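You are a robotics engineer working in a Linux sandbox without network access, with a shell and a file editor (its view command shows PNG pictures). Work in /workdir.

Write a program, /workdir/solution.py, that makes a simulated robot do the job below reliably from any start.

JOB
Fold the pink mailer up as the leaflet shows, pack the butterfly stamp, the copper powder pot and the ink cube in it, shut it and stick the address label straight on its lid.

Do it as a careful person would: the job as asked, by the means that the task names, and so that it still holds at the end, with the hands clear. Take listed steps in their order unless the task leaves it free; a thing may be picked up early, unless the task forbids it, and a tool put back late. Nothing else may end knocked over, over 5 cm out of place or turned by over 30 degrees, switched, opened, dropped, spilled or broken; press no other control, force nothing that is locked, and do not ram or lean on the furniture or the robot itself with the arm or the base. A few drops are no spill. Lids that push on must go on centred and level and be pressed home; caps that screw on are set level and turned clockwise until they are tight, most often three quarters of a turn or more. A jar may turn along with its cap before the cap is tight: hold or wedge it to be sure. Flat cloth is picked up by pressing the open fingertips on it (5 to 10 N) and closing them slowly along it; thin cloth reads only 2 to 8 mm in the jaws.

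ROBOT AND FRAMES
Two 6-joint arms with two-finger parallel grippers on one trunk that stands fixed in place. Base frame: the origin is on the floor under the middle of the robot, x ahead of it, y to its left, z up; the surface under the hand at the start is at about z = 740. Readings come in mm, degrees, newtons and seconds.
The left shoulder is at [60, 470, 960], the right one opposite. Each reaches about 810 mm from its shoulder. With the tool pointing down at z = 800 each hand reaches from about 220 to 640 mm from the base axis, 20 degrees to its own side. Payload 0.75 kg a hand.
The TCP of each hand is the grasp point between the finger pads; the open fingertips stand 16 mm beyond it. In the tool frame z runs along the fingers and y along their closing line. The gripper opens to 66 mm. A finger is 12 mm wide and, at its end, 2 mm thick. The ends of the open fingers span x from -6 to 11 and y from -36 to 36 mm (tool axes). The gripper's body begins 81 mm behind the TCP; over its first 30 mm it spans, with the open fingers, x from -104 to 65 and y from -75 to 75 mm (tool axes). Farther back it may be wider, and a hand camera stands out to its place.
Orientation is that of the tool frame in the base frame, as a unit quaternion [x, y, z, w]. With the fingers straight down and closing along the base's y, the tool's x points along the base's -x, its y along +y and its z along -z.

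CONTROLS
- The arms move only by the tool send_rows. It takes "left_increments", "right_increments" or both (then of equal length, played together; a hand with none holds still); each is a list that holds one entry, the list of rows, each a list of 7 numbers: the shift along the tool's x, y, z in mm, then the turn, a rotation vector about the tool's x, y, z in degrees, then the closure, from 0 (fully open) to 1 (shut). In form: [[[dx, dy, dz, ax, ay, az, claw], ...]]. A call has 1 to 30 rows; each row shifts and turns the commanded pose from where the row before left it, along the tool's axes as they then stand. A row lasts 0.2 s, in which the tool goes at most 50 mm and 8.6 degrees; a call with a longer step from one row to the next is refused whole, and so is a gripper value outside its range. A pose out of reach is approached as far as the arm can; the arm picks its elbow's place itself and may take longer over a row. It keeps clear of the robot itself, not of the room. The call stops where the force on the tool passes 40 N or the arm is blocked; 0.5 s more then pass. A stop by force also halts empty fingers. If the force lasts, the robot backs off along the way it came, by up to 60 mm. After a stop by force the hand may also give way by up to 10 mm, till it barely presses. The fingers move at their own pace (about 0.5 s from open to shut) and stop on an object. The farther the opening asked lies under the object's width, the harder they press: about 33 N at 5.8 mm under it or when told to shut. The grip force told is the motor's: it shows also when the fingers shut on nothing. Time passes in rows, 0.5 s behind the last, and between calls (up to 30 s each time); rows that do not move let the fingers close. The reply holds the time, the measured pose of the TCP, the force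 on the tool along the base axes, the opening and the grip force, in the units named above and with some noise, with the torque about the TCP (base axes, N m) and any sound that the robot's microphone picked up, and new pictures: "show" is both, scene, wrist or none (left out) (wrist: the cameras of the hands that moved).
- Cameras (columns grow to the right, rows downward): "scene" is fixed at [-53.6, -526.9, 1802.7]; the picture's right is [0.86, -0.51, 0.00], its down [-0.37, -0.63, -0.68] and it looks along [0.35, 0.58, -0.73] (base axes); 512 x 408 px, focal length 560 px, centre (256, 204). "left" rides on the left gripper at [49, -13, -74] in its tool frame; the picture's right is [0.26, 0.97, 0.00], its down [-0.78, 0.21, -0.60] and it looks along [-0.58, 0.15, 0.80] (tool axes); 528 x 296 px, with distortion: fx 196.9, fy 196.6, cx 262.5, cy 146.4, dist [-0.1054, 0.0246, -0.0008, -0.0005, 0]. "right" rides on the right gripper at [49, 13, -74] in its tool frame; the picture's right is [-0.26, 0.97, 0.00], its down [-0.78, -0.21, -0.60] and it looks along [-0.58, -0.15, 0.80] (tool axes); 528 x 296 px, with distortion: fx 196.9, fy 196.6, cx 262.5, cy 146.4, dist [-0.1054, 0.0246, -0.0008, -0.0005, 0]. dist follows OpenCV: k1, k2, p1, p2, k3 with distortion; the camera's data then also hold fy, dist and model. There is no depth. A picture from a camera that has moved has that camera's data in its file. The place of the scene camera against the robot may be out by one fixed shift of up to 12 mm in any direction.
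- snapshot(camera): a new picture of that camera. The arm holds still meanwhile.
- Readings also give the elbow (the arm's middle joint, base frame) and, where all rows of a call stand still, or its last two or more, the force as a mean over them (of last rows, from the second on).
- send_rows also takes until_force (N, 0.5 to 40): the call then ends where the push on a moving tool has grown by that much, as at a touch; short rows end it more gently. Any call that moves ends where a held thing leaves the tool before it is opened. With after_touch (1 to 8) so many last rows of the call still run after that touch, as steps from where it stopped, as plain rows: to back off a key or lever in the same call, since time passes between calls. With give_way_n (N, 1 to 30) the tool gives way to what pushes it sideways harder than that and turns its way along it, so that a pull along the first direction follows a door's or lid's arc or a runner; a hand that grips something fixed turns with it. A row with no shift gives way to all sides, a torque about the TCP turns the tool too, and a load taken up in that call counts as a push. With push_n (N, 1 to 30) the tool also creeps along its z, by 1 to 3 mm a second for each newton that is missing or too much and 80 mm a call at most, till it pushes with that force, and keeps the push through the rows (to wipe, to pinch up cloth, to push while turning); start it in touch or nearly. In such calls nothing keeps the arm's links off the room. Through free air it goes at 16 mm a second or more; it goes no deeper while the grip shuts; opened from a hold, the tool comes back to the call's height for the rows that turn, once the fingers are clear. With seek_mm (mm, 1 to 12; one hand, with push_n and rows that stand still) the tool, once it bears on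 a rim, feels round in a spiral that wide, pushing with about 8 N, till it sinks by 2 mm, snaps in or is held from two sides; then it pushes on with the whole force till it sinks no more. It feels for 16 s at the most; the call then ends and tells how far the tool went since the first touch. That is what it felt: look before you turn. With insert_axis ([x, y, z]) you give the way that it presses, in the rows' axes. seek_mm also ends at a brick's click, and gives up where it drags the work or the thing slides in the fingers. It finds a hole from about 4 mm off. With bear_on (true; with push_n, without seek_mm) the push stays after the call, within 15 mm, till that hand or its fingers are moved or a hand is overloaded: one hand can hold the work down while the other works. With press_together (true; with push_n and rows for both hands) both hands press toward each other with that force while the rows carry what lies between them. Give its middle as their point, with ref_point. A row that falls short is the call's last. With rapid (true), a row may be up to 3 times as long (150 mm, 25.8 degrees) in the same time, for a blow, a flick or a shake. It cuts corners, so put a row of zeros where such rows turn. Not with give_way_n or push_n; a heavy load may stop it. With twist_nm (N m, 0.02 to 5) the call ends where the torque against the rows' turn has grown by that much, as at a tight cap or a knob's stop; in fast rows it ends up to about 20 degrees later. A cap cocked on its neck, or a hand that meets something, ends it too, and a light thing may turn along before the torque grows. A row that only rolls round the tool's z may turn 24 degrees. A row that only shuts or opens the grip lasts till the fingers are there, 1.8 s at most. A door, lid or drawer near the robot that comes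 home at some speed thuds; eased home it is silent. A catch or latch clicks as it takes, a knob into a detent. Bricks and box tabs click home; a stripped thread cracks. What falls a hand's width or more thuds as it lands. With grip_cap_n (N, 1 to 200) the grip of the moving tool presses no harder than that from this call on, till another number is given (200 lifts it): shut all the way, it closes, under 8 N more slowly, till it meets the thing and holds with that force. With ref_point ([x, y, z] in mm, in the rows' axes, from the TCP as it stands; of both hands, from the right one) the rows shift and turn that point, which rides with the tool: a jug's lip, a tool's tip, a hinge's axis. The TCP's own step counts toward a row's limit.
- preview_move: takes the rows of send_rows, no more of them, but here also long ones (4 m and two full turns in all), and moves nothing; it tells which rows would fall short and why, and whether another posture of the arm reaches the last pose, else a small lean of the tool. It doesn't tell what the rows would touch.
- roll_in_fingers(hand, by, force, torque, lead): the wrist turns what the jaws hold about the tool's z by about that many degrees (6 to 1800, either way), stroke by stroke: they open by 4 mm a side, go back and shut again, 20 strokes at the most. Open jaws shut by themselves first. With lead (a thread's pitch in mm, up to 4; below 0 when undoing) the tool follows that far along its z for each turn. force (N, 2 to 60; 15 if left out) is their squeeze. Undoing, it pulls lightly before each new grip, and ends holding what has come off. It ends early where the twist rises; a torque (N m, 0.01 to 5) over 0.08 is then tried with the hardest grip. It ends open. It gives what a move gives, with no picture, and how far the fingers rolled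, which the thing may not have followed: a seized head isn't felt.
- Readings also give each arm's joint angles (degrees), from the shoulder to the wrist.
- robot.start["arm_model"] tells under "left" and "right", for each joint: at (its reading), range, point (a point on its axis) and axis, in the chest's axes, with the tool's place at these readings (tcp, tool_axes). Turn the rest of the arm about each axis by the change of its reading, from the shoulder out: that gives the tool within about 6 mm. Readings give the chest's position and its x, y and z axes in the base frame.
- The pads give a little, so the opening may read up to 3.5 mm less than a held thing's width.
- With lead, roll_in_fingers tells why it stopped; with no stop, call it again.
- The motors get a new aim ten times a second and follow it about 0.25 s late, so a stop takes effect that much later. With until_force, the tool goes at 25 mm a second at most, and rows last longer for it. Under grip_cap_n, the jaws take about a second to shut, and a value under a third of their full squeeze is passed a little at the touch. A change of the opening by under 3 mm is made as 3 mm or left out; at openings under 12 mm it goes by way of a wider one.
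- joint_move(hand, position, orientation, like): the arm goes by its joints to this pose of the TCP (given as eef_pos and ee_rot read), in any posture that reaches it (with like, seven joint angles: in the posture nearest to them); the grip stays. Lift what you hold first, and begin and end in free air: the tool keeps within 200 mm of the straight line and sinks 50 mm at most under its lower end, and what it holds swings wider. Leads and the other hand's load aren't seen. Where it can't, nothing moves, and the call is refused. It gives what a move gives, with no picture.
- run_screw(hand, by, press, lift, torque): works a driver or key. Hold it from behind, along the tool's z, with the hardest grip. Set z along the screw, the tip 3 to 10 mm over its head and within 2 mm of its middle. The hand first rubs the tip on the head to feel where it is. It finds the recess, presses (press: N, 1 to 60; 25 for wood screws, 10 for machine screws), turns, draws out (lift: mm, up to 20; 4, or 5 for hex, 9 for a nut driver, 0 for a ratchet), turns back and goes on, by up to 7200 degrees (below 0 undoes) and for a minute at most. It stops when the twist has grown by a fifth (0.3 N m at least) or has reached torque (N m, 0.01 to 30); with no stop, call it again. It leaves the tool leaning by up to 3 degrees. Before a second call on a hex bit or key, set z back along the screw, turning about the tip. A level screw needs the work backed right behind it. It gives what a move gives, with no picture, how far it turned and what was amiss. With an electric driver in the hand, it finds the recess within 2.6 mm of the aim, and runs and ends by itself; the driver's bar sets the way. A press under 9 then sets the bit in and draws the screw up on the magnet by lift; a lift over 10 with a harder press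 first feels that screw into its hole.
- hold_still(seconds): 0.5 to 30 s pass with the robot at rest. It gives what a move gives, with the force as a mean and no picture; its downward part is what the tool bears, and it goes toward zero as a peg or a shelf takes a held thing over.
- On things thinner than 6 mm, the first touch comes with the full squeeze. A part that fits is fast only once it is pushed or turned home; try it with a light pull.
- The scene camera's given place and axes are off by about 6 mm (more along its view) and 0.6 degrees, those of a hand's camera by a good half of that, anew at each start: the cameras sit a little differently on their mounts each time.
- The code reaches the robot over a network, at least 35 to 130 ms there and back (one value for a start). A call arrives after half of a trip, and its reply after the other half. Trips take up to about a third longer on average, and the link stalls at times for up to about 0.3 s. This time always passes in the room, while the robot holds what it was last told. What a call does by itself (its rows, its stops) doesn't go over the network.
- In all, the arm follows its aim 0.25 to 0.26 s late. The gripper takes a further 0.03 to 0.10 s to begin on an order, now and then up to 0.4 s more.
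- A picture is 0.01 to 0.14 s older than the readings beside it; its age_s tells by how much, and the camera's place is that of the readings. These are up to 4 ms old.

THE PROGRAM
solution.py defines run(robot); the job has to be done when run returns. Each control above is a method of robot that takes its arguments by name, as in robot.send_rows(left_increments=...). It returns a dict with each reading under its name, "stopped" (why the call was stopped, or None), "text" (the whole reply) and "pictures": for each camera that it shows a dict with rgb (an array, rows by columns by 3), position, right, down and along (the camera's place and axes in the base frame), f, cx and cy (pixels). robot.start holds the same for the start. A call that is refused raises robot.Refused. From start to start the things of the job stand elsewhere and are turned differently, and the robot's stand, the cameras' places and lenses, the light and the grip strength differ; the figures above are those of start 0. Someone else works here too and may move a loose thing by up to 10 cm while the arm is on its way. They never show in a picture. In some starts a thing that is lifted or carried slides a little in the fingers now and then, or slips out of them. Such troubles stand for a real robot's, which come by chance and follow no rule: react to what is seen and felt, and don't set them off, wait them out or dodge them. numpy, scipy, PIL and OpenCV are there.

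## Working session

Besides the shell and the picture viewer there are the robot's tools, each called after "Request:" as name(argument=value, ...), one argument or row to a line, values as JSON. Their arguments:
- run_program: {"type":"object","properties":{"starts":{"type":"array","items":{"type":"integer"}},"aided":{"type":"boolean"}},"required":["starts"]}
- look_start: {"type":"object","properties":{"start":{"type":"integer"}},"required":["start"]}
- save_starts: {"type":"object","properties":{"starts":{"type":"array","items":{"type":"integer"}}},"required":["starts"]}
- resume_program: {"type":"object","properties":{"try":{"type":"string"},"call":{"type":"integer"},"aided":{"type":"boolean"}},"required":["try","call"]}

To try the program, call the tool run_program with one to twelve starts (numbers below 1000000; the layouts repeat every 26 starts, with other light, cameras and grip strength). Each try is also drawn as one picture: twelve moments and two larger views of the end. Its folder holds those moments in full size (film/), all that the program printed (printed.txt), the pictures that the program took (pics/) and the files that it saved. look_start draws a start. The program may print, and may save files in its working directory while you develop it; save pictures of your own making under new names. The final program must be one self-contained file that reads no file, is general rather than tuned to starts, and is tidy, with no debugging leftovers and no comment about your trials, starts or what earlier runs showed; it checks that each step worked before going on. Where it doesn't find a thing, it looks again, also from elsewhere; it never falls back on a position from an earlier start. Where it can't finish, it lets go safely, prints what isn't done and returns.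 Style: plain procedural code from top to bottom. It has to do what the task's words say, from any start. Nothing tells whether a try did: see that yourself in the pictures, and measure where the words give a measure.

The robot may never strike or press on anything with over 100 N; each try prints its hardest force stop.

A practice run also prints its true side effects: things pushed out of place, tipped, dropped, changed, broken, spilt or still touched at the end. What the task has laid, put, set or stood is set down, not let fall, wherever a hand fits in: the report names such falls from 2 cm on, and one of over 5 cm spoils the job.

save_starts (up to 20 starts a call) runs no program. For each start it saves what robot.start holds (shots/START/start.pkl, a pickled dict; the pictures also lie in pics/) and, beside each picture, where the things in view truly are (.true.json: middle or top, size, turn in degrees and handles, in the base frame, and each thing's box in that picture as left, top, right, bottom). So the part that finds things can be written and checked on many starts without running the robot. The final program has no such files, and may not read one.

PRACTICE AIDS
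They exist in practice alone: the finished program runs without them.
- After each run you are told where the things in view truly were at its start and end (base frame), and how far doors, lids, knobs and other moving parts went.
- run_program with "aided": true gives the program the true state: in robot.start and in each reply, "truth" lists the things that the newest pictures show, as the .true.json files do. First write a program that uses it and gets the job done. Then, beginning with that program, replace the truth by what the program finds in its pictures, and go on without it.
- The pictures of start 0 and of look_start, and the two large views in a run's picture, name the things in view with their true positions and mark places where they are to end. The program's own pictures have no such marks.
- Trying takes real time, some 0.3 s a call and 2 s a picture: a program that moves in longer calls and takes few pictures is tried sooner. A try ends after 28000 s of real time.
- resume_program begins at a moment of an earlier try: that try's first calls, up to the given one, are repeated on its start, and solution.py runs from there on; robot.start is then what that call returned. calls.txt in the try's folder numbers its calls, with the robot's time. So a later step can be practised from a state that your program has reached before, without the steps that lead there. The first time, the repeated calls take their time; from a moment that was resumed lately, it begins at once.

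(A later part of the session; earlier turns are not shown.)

```bash
cd /workdir && wc -l src/*.py && cat src/a_motion.py && cat mk.sh
```

```text
  384 src/a_motion.py
  200 src/b_vision.py
  866 src/c_job.py
  190 src/dev.py
 1640 total
"""Fold the pink mailer, pack the stamp, the pot and the ink cube, shut the lid and stick the label on.

The mailer's own frame has its origin in the middle of the base, u across the width and v toward the lid.
"""
import re

import cv2
import numpy as np
from scipy.optimize import least_squares
from scipy.spatial import cKDTree
from scipy.spatial.transform import Rotation

HANDS = ('left', 'right')
SIDE = {'left': -1, 'right': 1}
JOINTS = [0, 1, 3, 4, 5, 6]
STIFFNESS = np.array([137, 210, 315, 51, 106, 20]) * 1000.0  # N mm per radian
TABLE = 740.0
CARD = 2.8
TIP = np.array([4.0, 0.0, 16.0])  # between the fingertips, in the tool's frame
UP = np.array([0.0, 0.0, 1.0])
LID = 54.5  # v of the upright lid
LABEL_U = 22.0  # u of the label's middle on the lid
STAMP, POT, CUBE, LABEL = 'butterfly stamp', 'copper powder pot', 'ink cube', 'address label'
# size, place in the tray (u, v), the hand's pitch, and the fingertips' height and lead over the thing's middle
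ITEMS = {STAMP: dict(size=np.array([50.0, 40, 24]), goal=(31, 0), pitch=22, grip=7, ahead=0),
         POT: dict(size=np.array([44.0, 44, 36]), goal=(-31, 21), pitch=35, grip=14, ahead=7),
         CUBE: dict(size=np.array([36.0, 36, 21]), goal=(-28, -24), pitch=19, grip=7, ahead=8)}
FEEDER = [((0, 40, -38), (58, 53, 38)), ((0, -29, -2), (36, 17, 3))]  # boxes (middle, half size) in the label's frame
STAGES = ('left', 'right', 'back', 'front', 'right ear', 'left ear', 'left side', 'right side', 'tray')
S = {}  # all that is known of the robot, the mailer and the other things


class Failed(Exception):
    """A move or a step did not work."""


# ---------------------------------------------------------------- geometry and kinematics

def rotv(v):
    a = float(np.sqrt(v[0] * v[0] + v[1] * v[1] + v[2] * v[2]))
    if a < 1e-12:
        return np.eye(3)
    x, y, z = v[0] / a, v[1] / a, v[2] / a
    c, s = np.cos(a), np.sin(a)
    k = 1 - c
    return np.array([[c + x * x * k, x * y * k - z * s, x * z * k + y * s],
                     [x * y * k + z * s, c + y * y * k, y * z * k - x * s],
                     [x * z * k - y * s, y * z * k + x * s, c + z * z * k]])


def logr(R):
    return Rotation.from_matrix(R).as_rotvec()


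def Rz(angle):
    return rotv([0, 0, np.radians(angle)])


def sin(angle):
    return np.sin(np.radians(angle))


def cos(angle):
    return np.cos(np.radians(angle))


def wrap(angle):
    return (angle + 180) % 360 - 180


def heading(azimuth):
    return np.array([cos(azimuth), sin(azimuth), 0])


def square(M):
    U, _, V = np.linalg.svd(np.asarray(M, float))
    return U @ V


def other(h):
    return HANDS[1 - HANDS.index(h)]


def fk(arm, q):
    """Place and axes of the tool, and a point and the direction of each joint's axis."""
    R, t, points, axes = np.eye(3), np.zeros(3), [], []
    for i in range(6):
        p, a = R @ arm['point'][i] + t, R @ arm['axis'][i]
        points.append(p)
        axes.append(a)
        Q = rotv(a * (q[i] - arm['at'][i]))
        R, t = Q @ R, Q @ (t - p) + p
    return R @ arm['tcp'] + t, R @ arm['axes'], np.array(points), np.array(axes)


def ik(arm, p, R, q):
    """Joint angles near q for a pose, and by how much they miss it."""
    q = np.array(q, float)
    for _ in range(60):
        p0, R0, points, axes = fk(arm, q)
        e = np.r_[p - p0, 200 * logr(R @ R0.T)]
        if np.linalg.norm(e) < 0.03:
            break
        J = np.vstack([np.cross(axes, p0 - points).T, 200 * axes.T])
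        d = np.linalg.solve(J.T @ J + 10 * np.eye(6), J.T @ e)
        q = np.clip(q + d * min(1, 0.3 / np.abs(d).max()), arm['range'][:, 0], arm['range'][:, 1])
    return q, np.linalg.norm(e)


def tips_at(arm, p, q):
    """The joint angles q with the first three changed so that the fingertips are at p."""
    q = q.copy()
    for _ in range(5):
        tcp, R, points, axes = fk(arm, q)
        J = np.cross(axes[:3], tcp + R @ TIP - points[:3]).T
        q[:3] += np.linalg.solve(J.T @ J + 100 * np.eye(3), J.T @ (p - tcp - R @ TIP))
    return q


def posture(h, p, R):
    """Joint angles that put the fingertips at p, with the elbow up and the wrist bent down."""
    arm = S[h]
    d = p - 216 * R[:, 2] - arm['point'][1]
    seed = np.array([SIDE[h] * np.arctan2(d[1], d[0]), 0.4, 1.6, 0, 1.0, 0])
    _, R0, _, axes = fk(arm, seed)
    seed[5] = logr(R0.T @ R)[2] * (axes[5] @ R0[:, 2])
    q, miss = ik(dict(arm, range=arm['range'] * [[1], [1], [1], [1], [1], [3]]), p - R @ TIP, R, seed)
    q[5] = np.radians(wrap(np.degrees(q[5])))
    if miss > 1 or q[2] < np.radians(20) or abs(q[5]) > np.radians(171):
        raise Failed('the %s hand cannot reach %s' % (h, np.round(p)))
    return q


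def hand_axes(azimuth, tilt, roll=0.0):
    """Tool leaning by `tilt` from plumb with its tip toward `azimuth`; roll 0 has the camera below the fingers."""
    return Rz(azimuth) @ rotv([0, -np.radians(tilt), 0]) @ np.diag([-1.0, 1, -1]) @ Rz(roll)


def hand_balls(h, width):
    """The hand as balls (x, y, z, radius) in the tool's frame."""
    finger = ((4, 2, 11, 5), (3, 7, -10, 10), (2, 11, -38, 16), (0, 10, -65, 20))
    return np.array([(x, k * (width / 2 + y), z, r) for k in (-1, 1) for x, y, z, r in finger]
                    + [(0, -54, -102, 23), (0, 54, -102, 23), (0, -25, -104, 28), (0, 25, -104, 28),
                       (-78, 0, -112, 30), (-45, 0, -135, 25), (50, 13 * SIDE[h], -80, 16),
                       (30, 13 * SIDE[h], -100, 14), (0, 0, -140, 38), (0, 0, -190, 36)], float)


# ---------------------------------------------------------------- moving the soft arms

def take(reply):
    """Note what a reply tells."""
    S['reply'] = reply
    S['clicked'] = S['clicked'] or 'click' in reply['text']
    for h in HANDS:
        arm = S[h]
        arm['read'] = np.array(reply[h + '_eef_pos']), Rotation.from_quat(reply[h + '_ee_rot']).as_matrix()
        arm['q'] = ik(arm, *arm['read'], np.radians(np.array(reply[h + '_joint angles'])[JOINTS]))[0]
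        arm['width'] = reply[h + '_gripper_width']
    return reply


def setup(robot):
    S.clear()
    S.update(robot=robot, fold=dict.fromkeys(PANELS, 0.0), seen={}, clicked=False, carrying=False)
    S['label tilt'] = 45
    chest = np.array([0, 0, 960.0])
    for h in HANDS:
        model = robot.start['arm_model'][h]
        axis = np.array(model['axis'])[JOINTS]
        S[h] = dict(at=np.radians(np.array(model['at'])[JOINTS]), range=np.radians(np.array(model['range'])[JOINTS]),
                    point=np.array(model['point'])[JOINTS] + chest, axis=axis / np.linalg.norm(axis, axis=1)[:, None],
                    tcp=np.array(model['tcp']) + chest, axes=square(np.array(model['tool_axes']).T),
                    zero=np.zeros(6), mount=np.zeros(6), bias=np.zeros(6), way=np.zeros(6), press=0.0, holds=None)
    take(robot.start)
    for h in HANDS:
        S[h].update(cmd=S[h]['read'], aim=S[h]['q'].copy(), opening=min(66.0, S[h]['width']))


def where(h, point=TIP):
    """Where a point of the hand is, and the hand's axes."""
    p, R = fk(S[h], S[h]['q'] + S[h]['zero'])[:2]
    return p + R @ point, R


def aimed(h):
    """Where the fingertips were sent to, and the hand's axes."""
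    p, R = fk(S[h], S[h]['aim'] + S[h]['zero'])[:2]
    return p + R @ TIP, R


def fingertip(R, width, finger):
    """The inner edge of the lower (1) or upper (-1) fingertip in the tool's frame."""
    return TIP - [0, finger * np.sign(R[2, 1]) * width / 2, 0]


def key(p, R, width=None, press=0.0, finger=0):
    """A pose with the opening and the downward force wanted there; p places the middle of the tips or one of them."""
    if finger:
        p = p - R @ (fingertip(R, width, finger) - TIP)
    return np.asarray(p, float), R, width, float(press)


def between(h, keys, step, turn):
    """One key for each row on the way from the hand's aim through the given keys."""
    way, marks = [aimed(h) + (S[h]['opening'], S[h]['press'])], [0.0]
    for p, R, width, press in keys:
        p0, R0, width0, press0 = way[-1]
        way.append((p, R, width0 if width is None else width, press))
        marks.append(marks[-1] + max(np.linalg.norm(p - p0) / step, np.degrees(np.linalg.norm(logr(R0.T @ R))) / turn,
                                     abs(press - press0) / 2.5, 1e-6))
    times = list(np.linspace(0, marks[-1], int(np.ceil(marks[-1])) + 1)[1:])
    if len(times) > 2 and step > 8:
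        times[-1:] = marks[-1] - np.array([0.45, 0.15, 0.04, 0])
    rows = []
    for t in times:
        i = int(np.clip(np.searchsorted(marks, t), 1, len(marks) - 1))
        a, b, f = way[i - 1], way[i], (t - marks[i - 1]) / (marks[i] - marks[i - 1])
        rows.append((a[0] + f * (b[0] - a[0]), a[1] @ rotv(f * logr(a[1].T @ b[1])),
                     a[2] + f * (b[2] - a[2]), a[3] + f * (b[3] - a[3])))
    return rows


def solve(h, keys):
    """Joint readings, opening and press for each of a run of close keys."""
    arm, path = S[h], []
    q = arm['aim'] + arm['zero']
    for p, R, width, press in keys:
        before = q[3]
        q, miss = ik(arm, p - R @ TIP, R, q)
        spin = q[3] - before - np.clip(q[3] - before, -0.15, 0.15)
        if abs(q[4]) < 0.2:  # the wrist is nearly straight: lean a little rather than spin the forearm
            q, miss = tips_at(arm, p, q + [0, 0, 0, -spin, q[4] * (np.cos(spin) - 1), spin]), 0
        if miss > 1 or q[2] < np.radians(20):
            raise Failed('the %s hand cannot reach %s' % (h, np.round(p)))
        path.append((q - arm['zero'], width, press))
    return path


def wind_up(arm, q, press):
    """How far the joints must be led beyond q for the fingertips to press down with that force."""
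    p, R, points, axes = fk(arm, q)
    return np.cross(axes, p + R @ TIP - points) @ (-press * UP) / STIFFNESS


def give(h, force):
    """How far the fingertips must be led beyond a place to push there with that force."""
    p, R, points, axes = fk(S[h], S[h]['aim'])
    J = np.cross(axes, p + R @ TIP - points)
    return J.T @ (J @ force / STIFFNESS)


def friction(arm, q):
    """How far each joint trails its command."""
    p, _, points, _ = fk(arm, q)
    reach = np.linalg.norm((points[4] - points[1])[:2]) + 0.3 * np.linalg.norm((p - points[1])[:2])
    return np.radians([0.19, 0.0015 * reach - 0.02, 0.43, 0.14, 0.24, 0.21])


def commands(h, path):
    """Commanded poses and closures along a path, with the joints' friction and the wanted press fed forward."""
    arm = S[h]
    goals, last = [], arm['aim'] + wind_up(arm, arm['aim'], arm['press'])
    for aim, width, press in path:
        q = aim + wind_up(arm, aim, press)
        arm['way'] = np.clip(arm['way'] + np.degrees(q - last) / 0.05, -1, 1)
        lead = arm['bias'] + arm['way'] * friction(arm, aim)
        claw = float(np.clip(1 - width / 66, 0, 1))
        if not goals:
            goals.append(fk(arm, last + lead)[:2] + (claw,))
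        goals.append(fk(arm, q + lead)[:2] + (claw,))
        arm.update(aim=aim.copy(), opening=width, press=press)
        last = q
    return goals


def rows_to(h, p, R, claw):
    """Rows that take the commanded pose to a goal."""
    p0, R0 = S[h]['cmd']
    turn = logr(R0.T @ R)
    n = int(max(1, np.ceil(np.linalg.norm(p - p0) / 49), np.ceil(np.degrees(np.linalg.norm(turn)) / 8.5)))
    S[h]['cmd'] = (p, R)
    return [np.r_[(R0 @ rotv(turn * i / n)).T @ (p - p0) / n, np.degrees(turn) / n, claw].tolist() for i in range(n)]


def learn(arm, share):
    """Take a share of what the joints fall short of their aim as their bias."""
    error = np.clip(arm['bias'] + share * (arm['aim'] - arm['q']), -0.04, 0.04) - arm['bias']
    arm.update(bias=arm['bias'] + error, aim=arm['aim'] - error)


def play(paths, free=False):
    """Send equally long paths of one or both hands. A move through free air teaches the joints' bias."""
    before = {h: S[h]['q'].copy() for h in paths}
    goals = {h: commands(h, path) for h, path in paths.items()}
    k, n = 0, max(len(g) for g in goals.values())
    while k < n:
        rows, index = {h: [] for h in paths}, []
        while k < n and len(index) < 25:
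            group = {h: rows_to(h, *goals[h][k]) for h in paths}
            m = max(len(g) for g in group.values())
            for h, g in group.items():
                rows[h] += g + [[0.0] * 6 + g[-1][6:]] * (m - len(g))
            index += [k] * m
            k += 1
        stopped = take(S['robot'].send_rows(**{h + '_increments': [r] for h, r in rows.items()}))['stopped']
        if stopped:
            row = re.search(r'row (\d+)', stopped)
            harmless = row and 'left the tool' in stopped and not S['carrying']
            for h in HANDS:
                S[h]['cmd'] = S[h]['read']
            if not harmless:
                for h in paths:
                    S[h].update(aim=S[h]['q'].copy(), way=np.zeros(6), press=0.0)
                raise Failed(stopped)
            k = index[int(row.group(1)) - 1]
    for h in paths:
        arm = S[h]
        if abs(arm['q'][3] - arm['aim'][3]) > 0.3:
            arm['aim'] = ik(arm, *fk(arm, arm['aim'])[:2], arm['q'])[0]
        if free:
            learn(arm, 0.8 * (np.abs(arm['way']) > 0.99) * ((arm['q'] - before[h]) * arm['way'] > np.radians(0.1)))


def glide(h, keys, step=5.0, turn=5.0, free=False):
    """Move on straight lines through keys, by at most `step` mm and `turn` degrees a row."""
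    play({h: solve(h, between(h, keys, step, turn))}, free)


def travel(h, goal):
    """Go through free air to a key, the tips on the straight line, the wrist turning by its joints."""
    arm = S[h]
    p, R, width, _ = goal
    q0, q1, p0 = arm['aim'] + arm['zero'], posture(h, p, R), aimed(h)[0]
    n = int(np.ceil(max(np.linalg.norm(p - p0) / 35, np.degrees(np.abs(q1 - q0).max()) / 7, 1)))
    path = []
    for t in np.r_[np.arange(1, n), n - 0.45, n - 0.15, n - 0.04, n] / n:
        q = q0 + t * (q1 - q0)
        line = tips_at(arm, p0 + t * (p - p0), q)
        q = line if np.abs(line - q).max() < 0.6 and line[2] > np.radians(20) else q
        path.append((q - arm['zero'], arm['opening'] if width is None else width, 0.0))
    play({h: path}, True)


def settle(h, goal):
    """Glide through free air to a key and make up for what the joints fall short."""
    glide(h, [goal], 15, 7, True)
    for _ in range(2):
        if np.linalg.norm(where(h)[0] - goal[0]) > 1.5:
            learn(S[h], 0.5)
            glide(h, [goal], 4, 2, True)


def over(goal, height):
    """The key straight above another, at least at that height over the table."""
    return (np.r_[goal[0][:2], max(TABLE + height, goal[0][2])],) + goal[1:3] + (0.0,)


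def rise(h, height=110.0):
    here = key(*aimed(h))
    if S[h]['press'] or here[0][2] < TABLE + height - 5:
        glide(h, [here, over(here, height)], 15, free=True)


def descend(h, goal, height=110.0):
    """Travel at a height to the place above a key and come down on it."""
    rise(h, height)
    travel(h, over(goal, height))
    settle(h, goal)


def grip(h, width, **options):
    S[h]['opening'] = width
    take(S['robot'].send_rows(**{h + '_increments': [[[0.0] * 6 + [1 - width / 66]] * 2]}, **options))


def let_go(h, width=26, back=60):
    """Open the fingers and draw them back along their length."""
    p, R = aimed(h)
    glide(h, [key(p, R)])
    grip(h, width, grip_cap_n=200)
    S[h]['holds'] = None
    glide(h, [key(p - back * R[:, 2], R)], 15)


#!/bin/bash
# mk.sh [upto] [checkpoint] : dev build
cd /workdir; cat src/a_motion.py src/b_vision.py src/c_job.py src/dev.py > solution.py
[ -n "$1" ] && echo "UPTO = $1" >> solution.py
if [ -n "$2" ]; then echo "CK = '$(base64 -w0 $2)'" >> solution.py; python3 -c "import pickle,sys; d=pickle.load(open('$2','rb')); print('resume at call', d['n'])"; fi
python3 -m py_compile solution.py
```

```bash
cd /workdir && cat src/b_vision.py && cat src/dev.py
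```

```text
# ---------------------------------------------------------------- vision
HALF = [(0, 252.7), (54, 252.7), (62.2, 249.6), (68, 244.6), (71.6, 238.2), (73.1, 231), (73.2, 205.9), (78.2, 205.9),
        (78.2, 198.9), (121.8, 183.7), (121.8, 150.1), (113.9, 136.4), (105.7, 124.9), (97.5, 116.4), (88, 109.7),
        (79, 106.7), (79, 105.3), (86, 105.3), (86, 103.3), (108.5, 101.5), (133.2, 87.2), (133.2, 58.6), (129.6, 54.4),
        (130, 53.2), (142.9, 53.2), (142.9, 49.5), (200.3, 46.2), (200.3, 9.2), (203.1, 7.2)]
HALF += [(x, -y) for x, y in HALF[:16:-1]] + [(11, -105.3), (9.5, -99.6), (5.5, -95.6), (0, -94.1)]


def edge_points(poly, step):
    P, N = [], []
    for a, b in zip(poly, poly[1:]):
        L = np.linalg.norm(b - a)
        n = max(1, int(L / step))
        P += [a + (b - a) * (i + 0.5) / n for i in range(n)]
        N += [[(a - b)[1] / L, (b - a)[0] / L]] * n
    return np.array(P), np.array(N)


BLANK = np.array(HALF + [(-x, y) for x, y in HALF[-2::-1]], float)
RIM, RIM_NORMAL = edge_points(BLANK, 0.5)
RIM_TREE = cKDTree(RIM)


def cam_pose(pic):
    return np.array(pic['position'], float), square(np.array([pic['right'], pic['down'], pic['along']]).T)


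def project(pic, q):
    z = np.maximum(q[..., 2], 1e-3)
    x, y = q[..., 0] / z, q[..., 1] / z
    if 'dist' in pic:
        k1, k2, p1, p2, _ = pic['dist']
        r2 = np.minimum(x * x + y * y, 6)
        k = 1 + k1 * r2 + k2 * r2 * r2
        x, y = x * k + 2 * p1 * x * y + p2 * (r2 + 2 * x * x), y * k + p1 * (r2 + 2 * y * y) + 2 * p2 * x * y
    return np.stack([pic['f'] * x + pic['cx'], pic.get('fy', pic['f']) * y + pic['cy']], -1)


def rays(pic, uv):
    uv = np.asarray(uv, float).reshape(-1, 2)
    x = xd = (uv[:, 0] - pic['cx']) / pic['f']
    y = yd = (uv[:, 1] - pic['cy']) / pic.get('fy', pic['f'])
    if 'dist' in pic:
        k1, k2, p1, p2, _ = pic['dist']
        for _ in range(20):
            r2 = x * x + y * y
            k = 1 + k1 * r2 + k2 * r2 * r2
            x, y = (xd - 2 * p1 * x * y - p2 * (r2 + 2 * x * x)) / k, (yd - p1 * (r2 + 2 * y * y) - 2 * p2 * x * y) / k
    return np.stack([x, y, np.ones_like(x)], -1)


def dark_mask(rgb):
    v = cv2.GaussianBlur(rgb.max(-1).astype(np.float32), (0, 0), 0.7)
    return cv2.morphologyEx((v < 0.42 * np.percentile(v, 85)).astype(np.uint8), cv2.MORPH_OPEN, np.ones((5, 5)))


def pink_mask(rgb):
    L = np.log(cv2.GaussianBlur(rgb.astype(np.float32), (0, 0), 0.7) + 6)
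    k = L[..., 2] + 0.6 * L[..., 0] - 1.6 * L[..., 1]
    v = rgb.max(-1)
    lit = v > 0.42 * np.percentile(v, 85)
    level = np.median(k[lit & (k > np.percentile(k[lit], 97) - 0.15)])
    return cv2.morphologyEx(((k > level - 0.2) & lit).astype(np.uint8), cv2.MORPH_OPEN, np.ones((3, 3)))


def pink_edge(rgb):
    f = rgb.astype(np.float32)
    lin = f[..., 2] + 0.45 * f[..., 0] - 1.45 * f[..., 1]
    m = pink_mask(rgb)
    dark = cv2.dilate(dark_mask(rgb), np.ones((9, 9)))
    core = cv2.erode(m, np.ones((5, 5))).astype(np.float32)
    near = cv2.dilate(m, np.ones((7, 7))) > 0
    rest = (~near & (dark == 0)).astype(np.float32)
    level = sum(cv2.GaussianBlur(lin * w, (0, 0), 4) / (cv2.GaussianBlur(w, (0, 0), 4) + 1e-6) for w in (core, rest)) / 2
    a = np.where(core > 0, 5, np.where(near, cv2.GaussianBlur(lin, (0, 0), 0.6) - level, -5)).astype(np.float32)
    big = (cv2.resize(a, None, fx=4, fy=4, interpolation=cv2.INTER_LINEAR) > 0).astype(np.uint8)
    lines = [c[:, 0] for c in cv2.findContours(big, cv2.RETR_EXTERNAL, cv2.CHAIN_APPROX_NONE)[0] if cv2.contourArea(c) > 1000]
    if not lines:
        return np.zeros((0, 2))
    uv = (np.vstack(lines)[::8] + 0.5) / 4
    i = uv.astype(int)
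    H, W = m.shape
    return uv[(dark[i[:, 1], i[:, 0]] == 0) & (uv[:, 0] > 3) & (uv[:, 0] < W - 3) & (uv[:, 1] > 3) & (uv[:, 1] < H - 3)]


def view(h):
    """A new picture of a hand's camera with the arm's readings."""
    pic = dict(S['robot'].snapshot(camera=h)['pictures'][h])
    c, C = cam_pose(pic)
    p, R = S[h]['read']
    pic.update(hand=h, q=S[h]['q'].copy(), seat=(R.T @ (c - p), R.T @ C))
    return pic


def camera(pic, zero=None, mount=None):
    arm = S[pic['hand']]
    zero = arm['zero'] if zero is None else zero
    mount = arm['mount'] if mount is None else mount
    p, R = fk(arm, pic['q'] + zero)[:2]
    return p + R @ (pic['seat'][0] + mount[:3]), R @ rotv(mount[3:]) @ pic['seat'][1]


def on_blank(pic, c, C, place):
    D = pic['rays'] @ C.T
    t = (TABLE + CARD - c[2]) / np.minimum(D[:, 2], -1e-2)
    P = (c + D * t[:, None] - [place[0], place[1], 0]) @ Rz(place[2])
    return P[:, :2], t * np.linalg.norm(pic['rays'], axis=1) / pic['f']


def fit_camera(pic, place):
    """Pose of the camera from the outline of the flat blank, and its information matrix."""
    c, C = camera(pic)
    x = np.zeros(6)
    W = np.diag([15.0 ** -2] * 3 + [0.08 ** -2] * 3)
    steps = np.diag([1e-2] * 3 + [1e-4] * 3)
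    for scale in (14, 12, 10, 8, 6, 4, 3, 2, 2, 1.5, 1, 1, 1, 1):
        P, px = on_blank(pic, c + x[:3], rotv(x[3:]) @ C, place)
        d, j = RIM_TREE.query(P)
        r = ((P - RIM[j]) * RIM_NORMAL[j]).sum(1) / px
        J = np.stack([((on_blank(pic, c + (x + e)[:3], rotv((x + e)[3:]) @ C, place)[0] - P) * RIM_NORMAL[j]).sum(1) / px / e.max()
                      for e in steps], 1)
        w = 1 / (1 + (d / px / scale) ** 2) ** 2 / scale ** 2 / 2
        H = J.T @ (J * w[:, None])
        x -= np.linalg.solve(H + W, J.T @ (w * r) + W @ x)
    return c + x[:3], rotv(x[3:]) @ C, H, int(np.sum(d / px < 1))


def calibrate(pics):
    """Joint zeros, camera mounts and the blank's place from pictures of the flat blank."""
    seen, place = [], S['place']
    for pic in pics:
        pic['rays'] = rays(pic, pink_edge(pic['rgb']))
        c, C, H, count = fit_camera(pic, place)
        noise = np.linalg.inv(H + 1e-6 * np.eye(6)) + np.diag([0.6 ** 2] * 3 + [0.003 ** 2] * 3)
        if count > 80:
            seen.append((pic, c, C, np.linalg.cholesky(np.linalg.inv(noise)).T))
    origin = np.array([place[0], place[1], 0])
    spread = np.r_[np.tile(np.r_[np.radians([1, 0.6, 0.6, 2.5, 2.5, 2.5]), [4] * 3, np.radians([0.3] * 3)], 2), 30, 30, 5]

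    def misfit(x):
        x = x * spread
        out = []
        for pic, c, C, L in seen:
            k = 12 * HANDS.index(pic['hand'])
            c1, C1 = camera(pic, x[k:k + 6], x[k + 6:k + 12])
            Y = Rz(x[26])
            out.append(L @ np.r_[c1 - (Y @ (c - origin) + origin + [x[24], x[25], 0]), logr(C1 @ (Y @ C).T)])
        return np.r_[np.concatenate(out), x / spread]

    fit = least_squares(misfit, np.zeros(27), loss='soft_l1', f_scale=2.0, diff_step=None)
    x = fit.x * spread
    for k, h in enumerate(HANDS):
        S[h]['zero'], S[h]['mount'] = x[12 * k:12 * k + 6], x[12 * k + 6:12 * k + 12]
        print(h, np.degrees(S[h]['zero']).round(2), S[h]['mount'][:3].round(1), np.degrees(S[h]['mount'][3:]).round(2))
    print('calibrated on', len(seen), 'of', len(pics), 'chi', np.sqrt(2 * fit.cost / len(fit.fun)).round(2))
    S['place'] = place + x[24:]
    return True


def make_panels():
    """Each panel: its parent, a point on its crease, the direction it lies in, and its outline on the flat blank."""
    def both(half):
        return half + [(-u, v) for u, v in half[::-1]]
    ear = [(84.8, 53.4), (129.6, 54.4), (133.2, 58.6), (133.2, 87.2), (108.5, 101.5), (84.8, 103.3)]
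    panels = {
        'base': (None, (0, 51.5), (0, -1), both([(88.2, -51.5), (88.2, 51.5)])),
        'front': ('base', (0, -51.5), (0, -1), both([(84.8, -51.5), (86, -105.3), (11, -105.3), (9.5, -99.6), (5.5, -95.6), (1, -94.1)])),
        'back': ('base', (0, 51.5), (0, 1), both([(84.8, 51.5), (86, 105.0)])),
        'lid': ('back', (0, 104.6), (0, 1), both([(78.6, 104.6), (78.2, 205.4)])),
        'tuck': ('lid', (0, 204.7), (0, 1), both([(73.2, 204.7), (73.1, 231), (71.6, 238.2), (68, 244.6), (62.2, 249.6), (54, 252.7)]))}
    for h, s in SIDE.items():
        for name, parent, crease, outline in (
                ('front ear', 'front', 84.8, [(u, -v) for u, v in ear]),
                ('back ear', 'back', 84.8, ear),
                ('outer', 'base', 88.2, [(88.2, -53.2), (142.2, -53.2), (142.2, 53.2), (88.2, 53.2)]),
                ('top', h + ' outer', 141.25, [(141.25, -49.5), (148.1, -49.2), (148.1, 49.2), (141.25, 49.5)]),
                ('inner', h + ' top', 148.1, [(148.1, -49.2), (200.3, -46.2), (200.3, -9.2), (203.1, -7.2), (203.1, 7.2),
                                              (200.3, 9.2), (200.3, 46.2), (148.1, 49.2)]),
                ('wing', 'lid', 76.8, [(76.8, 106.3), (88, 109.7), (97.5, 116.4), (105.7, 124.9), (113.9, 136.4), (121.8, 150.1),
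                                       (121.8, 183.7), (76.8, 199.4)])):
            panels[h + ' ' + name] = (parent, (s * crease, 0), (s, 0), [(s * u, v) for u, v in outline])
    return panels


PANELS = make_panels()
PANEL_EDGE = {name: np.pad(edge_points(np.array(panel[3] + panel[3][:1], float), 3)[0], ((0, 0), (0, 1))) for name, panel in PANELS.items()}


def panel_frames(fold, place):
    """For each panel the turn and shift that take its flat (u, v, 0) to the base frame."""
    frames = {None: (Rz(place[2]), np.array([place[0], place[1], TABLE + CARD / 2]))}
    for name, (parent, crease, out, _) in PANELS.items():
        R, t = frames[parent]
        Q = rotv(np.radians(fold.get(name, 0.0)) * np.array([out[1], -out[0], 0]))
        c = np.array([crease[0], crease[1], 0])
        frames[name] = R @ Q, t + R @ (c - Q @ c)
    del frames[None]
    return frames




# ================================================================ development hooks
import pickle, sys, os, time
np.set_printoptions(precision=1, suppress=True, linewidth=200)
CK, UPTO, USE = None, None, set()
NAMES = {'front wall': 'front', 'back wall': 'back', 'tuck flap': 'tuck', 'lid': 'lid'}
for _h in HANDS:
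    NAMES.update({_h + ' outer wall': _h + ' outer', _h + ' wall top': _h + ' top', _h + ' inner wall': _h + ' inner', _h + ' lid wing': _h + ' wing',
                  _h + ' front ear': _h + ' front ear', _h + ' back ear': _h + ' back ear'})
def short(n):
    for a, b in {'left ': 'L', 'right ': 'R', 'front ear': 'fe', 'back ear': 'be', 'front': 'F', 'back': 'B', 'outer': 'out', 'inner': 'in', 'base': 'T'}.items():
        n = n.replace(a, b)
    return n
def note(*a):
    if 'MOCK' not in globals():
        with open('notes.txt', 'a') as f:
            print('%4d' % S['robot'].n, *a, file=f)
def dump(name, rec):
    if 'MOCK' not in globals():
        with open(name, 'ab') as f:
            pickle.dump(rec, f)
def local(h, point=TIP):
    return ((where(h, point)[0] - at(0, 0, 0)) @ Rz(S['place'][2])).round(1)
def callers():
    f, names = sys._getframe(1), []
    while f:
        names.append('%s:%d' % (f.f_code.co_name, f.f_lineno) if f.f_back and f.f_back.f_code.co_name == 'counted' else f.f_code.co_name); f = f.f_back
    return '<'.join(n for n in names[:names.index('counted')] if n not in ('take', 'play', 'g', 'check', 'send_rows', '<dictcomp>')) if 'counted' in names else ''
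class Counter:
    def __init__(s, robot, n=0):
        s.robot, s.n, s.start, s.Refused, s.truth = robot, n, robot.start, robot.Refused, {}
    def __getattr__(s, k):
        f = getattr(s.robot, k)
        def g(*a, **kw):
            s.n += 1
            r = f(*a, **kw)
            if k == 'snapshot':
                s.truth = {t['name']: t for t in r.get('truth', [])}
            return r
        return g
_take = take
def take(reply):
    _take(reply)
    if 'cmd' in S['left'] and 'MOCK' not in globals():
        extra = [x for x in reply.get('text', '').split('\n') if not re.match(r'(left|right)[_ ]|t:|chest|truth|stops so far', x) and 'picture' not in x]
        if extra:
            note('TEXT', str(extra)[:200])
        rec = dict(n=S['robot'].n, t=reply['t'], by=callers())
        for h in HANDS:
            a = S[h]
            Y = Rz(S['place'][2]) if 'place' in S else np.eye(3)
            rec[h] = dict(q=a['q'].copy(), aim=a['aim'].copy(), press=a['press'], F=np.array(reply[h + '_wrist_force']) @ Y, w=a['width'],
                          off=(where(h)[0] - aimed(h)[0]) @ Y, tip=local(h) if 'place' in S else where(h)[0])
        dump('log.pkl', rec)
    return reply
_view = view
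def view(h):
    pic = _view(h)
    pic['truth'], pic['n'] = S['robot'].truth, S['robot'].n
    pic['others'] = {k: (S[k]['q'].copy(), S[k]['width']) for k in HANDS}
    return pic
def gauge(p, yaw):
    """Truth frame -> calibrated frame."""
    a, b = S.get('gauge', (np.zeros(3), np.zeros(3)))
    d = Rz(b[2] - a[2]) @ [p[0] - a[0], p[1] - a[1], 0]
    return np.array([b[0] + d[0], b[1] + d[1], p[2]]), yaw + b[2] - a[2]
def true_state(T):
    fold = {NAMES[n[12:]]: t['now'] for n, t in T.items() if n[12:] in NAMES and 'now' in t}
    t = T.get('pink mailer')
    if t is None:
        return None, fold
    yaws = [t['yaw']]
    for n, k in (('right outer wall', 90), ('left outer wall', -90), ('front wall', 180), ('back wall', 0)):
        w = T.get('pink mailer ' + n)
        if w:
            a = np.degrees(np.arctan2(w['axis'][1], w['axis'][0])) + k
            yaws.append(t['yaw'] + (a - t['yaw'] + 90) % 180 - 90)
    yaw = np.mean(yaws)
    fold['base'] = t['tilt']
    p, yaw = gauge(np.array(t['centre']) - 51.5 * (1 - cos(t['tilt'])) * heading(yaw + 90), yaw)
    return np.r_[p[:2], yaw], fold
def scene_truth():
    S['robot'].snapshot(camera='scene')
    return S['robot'].truth
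def describe(place, fold):
    return '%s %s' % (np.round(place), ' '.join('%s=%.0f' % (short(n), a) for n, a in fold.items() if abs(a) > 1.5))
def packed_pic(pic):
    return dict({k: v for k, v in pic.items() if k not in ('rgb', 'rays')}, png=cv2.imencode('.png', pic['rgb'])[1])
def context():
    return dict(n=S['robot'].n, by=callers(), arms={h: {k: v for k, v in S[h].items()} for h in HANDS}, gauge=S.get('gauge'), place=np.copy(S.get('place')), fold=dict(S['fold']), seen=dict(S['seen']))
REAL = {k: globals().get(k) for k in ('locate', 'spot', 'search', 'overview', 'calibrate')}
def locate(creases):
    if 'MOCK' in globals():
        S['fold']['back'] = max(S['fold']['back'], 36 * (S['fold']['back'] > 31))
        return
    pics = [view(h) for h in HANDS]
    T = dict(pics[0]['truth'], **pics[1]['truth'])
    place, fold = true_state(T)
    if place is None or any(n not in fold for n in PANELS if n != 'tuck' and 'wing' not in n) or any(n not in fold for n in creases):
        T = dict(scene_truth(), **T)
        place, fold = true_state(T)
    dump('data.pkl', dict(context(), kind='locate', creases=tuple(creases), pics=[packed_pic(p) for p in pics], T=T))
    moved = place - S['place'] if place is not None else None
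    if place is not None:
        S['place'] = place
    S['fold'].update(fold)
    note(describe(S['place'], fold), '| moved', moved, '| unknown', ' '.join(short(n) for n in PANELS if n not in fold and 'wing' not in n and n != 'tuck'), '|', callers().split('<')[-1])
def probe(tag):
    if 'MOCK' in globals():
        return
    T = scene_truth()
    place, fold = true_state(T)
    note('  probe %-7s' % tag, describe(place - S['place'] if place is not None else 0, fold), '|',
         *['%s off %s w%.1f' % (h[0], ((where(h)[0] - aimed(h)[0]) @ Rz(S['place'][2])).round(), S[h]['width']) for h in HANDS], 'CLICK' * S['clicked'])
def true_thing(T, name):
    t = T[name]
    return gauge(np.array(t['centre']) + [0, 0, t['size'][2] / 2], t['yaw'])
def spot(name, h):
    if 'MOCK' in globals():
        return True
    pic = view(h)
    dump('data.pkl', dict(context(), kind='spot', name=name, pics=[packed_pic(pic)], T=pic['truth']))
    if name not in pic['truth']:
        return False
    before = S['seen'][name][0]
    S['seen'][name] = true_thing(pic['truth'], name)
    note('spot', name, S['seen'][name], 'tilt', pic['truth'][name]['tilt'], 'moved', S['seen'][name][0] - before, 'in box', (S['seen'][name][0] - at(0, 0)) @ Rz(S['place'][2]), wrap(S['seen'][name][1] - S['place'][2]))
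    return True
def search(name):
    if 'MOCK' in globals():
        return True
    T = scene_truth()
    if name not in T:
        T = S['first']
    S['seen'][name] = true_thing(T, name)
    return True
def overview():
    if 'MOCK' in globals():
        T = {t['name']: t for t in S['robot'].start['truth']}
        S['seen'] = {n: true_thing(T, n) for n in list(ITEMS) + [LABEL]}
    else:
        r = S['robot'].snapshot(camera='scene')
        T = dict({t['name']: t for t in S['robot'].start['truth']}, **S['robot'].truth)
        pics = [view(h) for h in HANDS]
        for p in pics:
            T = dict(T, **p['truth'])
        dump('data.pkl', dict(context(), kind='overview', pics=[packed_pic(p) for p in [dict(r['pictures']['scene'])] + pics], T=T))
    S['first'] = T
    S.pop('gauge', None)
    S['place'] = true_state(T)[0]
    return True
def calibrate(pics):
    if 'MOCK' in globals():
        return True
    dump('data.pkl', dict(context(), kind='survey', pics=[packed_pic(p) for p in pics], T=S['first']))
    true = S['place'].copy()
    ok = REAL['calibrate'](pics)
    S['gauge'] = true, S['place'].copy()
    note('gauge', S['place'] - true)
    return ok
_attempt = attempt
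def run(robot):
    first, t0 = 0, time.time()
    if CK:
        import base64
        d = pickle.loads(base64.b64decode(CK))
        S.clear(); S.update(d['S']); first = d['k'] + 1
        S['robot'] = Counter(robot, d['n'])
    else:
        setup(Counter(robot))
    for k, (what, tries, act, *args) in list(enumerate(steps()))[first:]:
        count = [0]
        def counted(*a):
            count[0] += 1
            return act(*a)
        note('== %d %s' % (k, what))
        try:
            attempt(what, counted, *args, tries=tries)
        except Failed as e:
            print('FAILED step %d %s at call %d: %s' % (k, e, S['robot'].n, describe(S.get('place', 0), S['fold'])))
            return
        if count[0] > 1 + (act in (turn_blank, fold_back_wall)):
            print('step %d (%s) took %d tries' % (k, what, count[0]))
        if 'MOCK' not in globals():
            keep = {a: v for a, v in S.items() if a not in ('robot', 'reply')}
            pickle.dump(dict(S=keep, k=k, n=S['robot'].n), open('ck_%02d.pkl' % k, 'wb'))
        if k == UPTO:
            break
    print('ended after step %d, call %d, %.0f s real' % (k, S['robot'].n, time.time() - t0))
```

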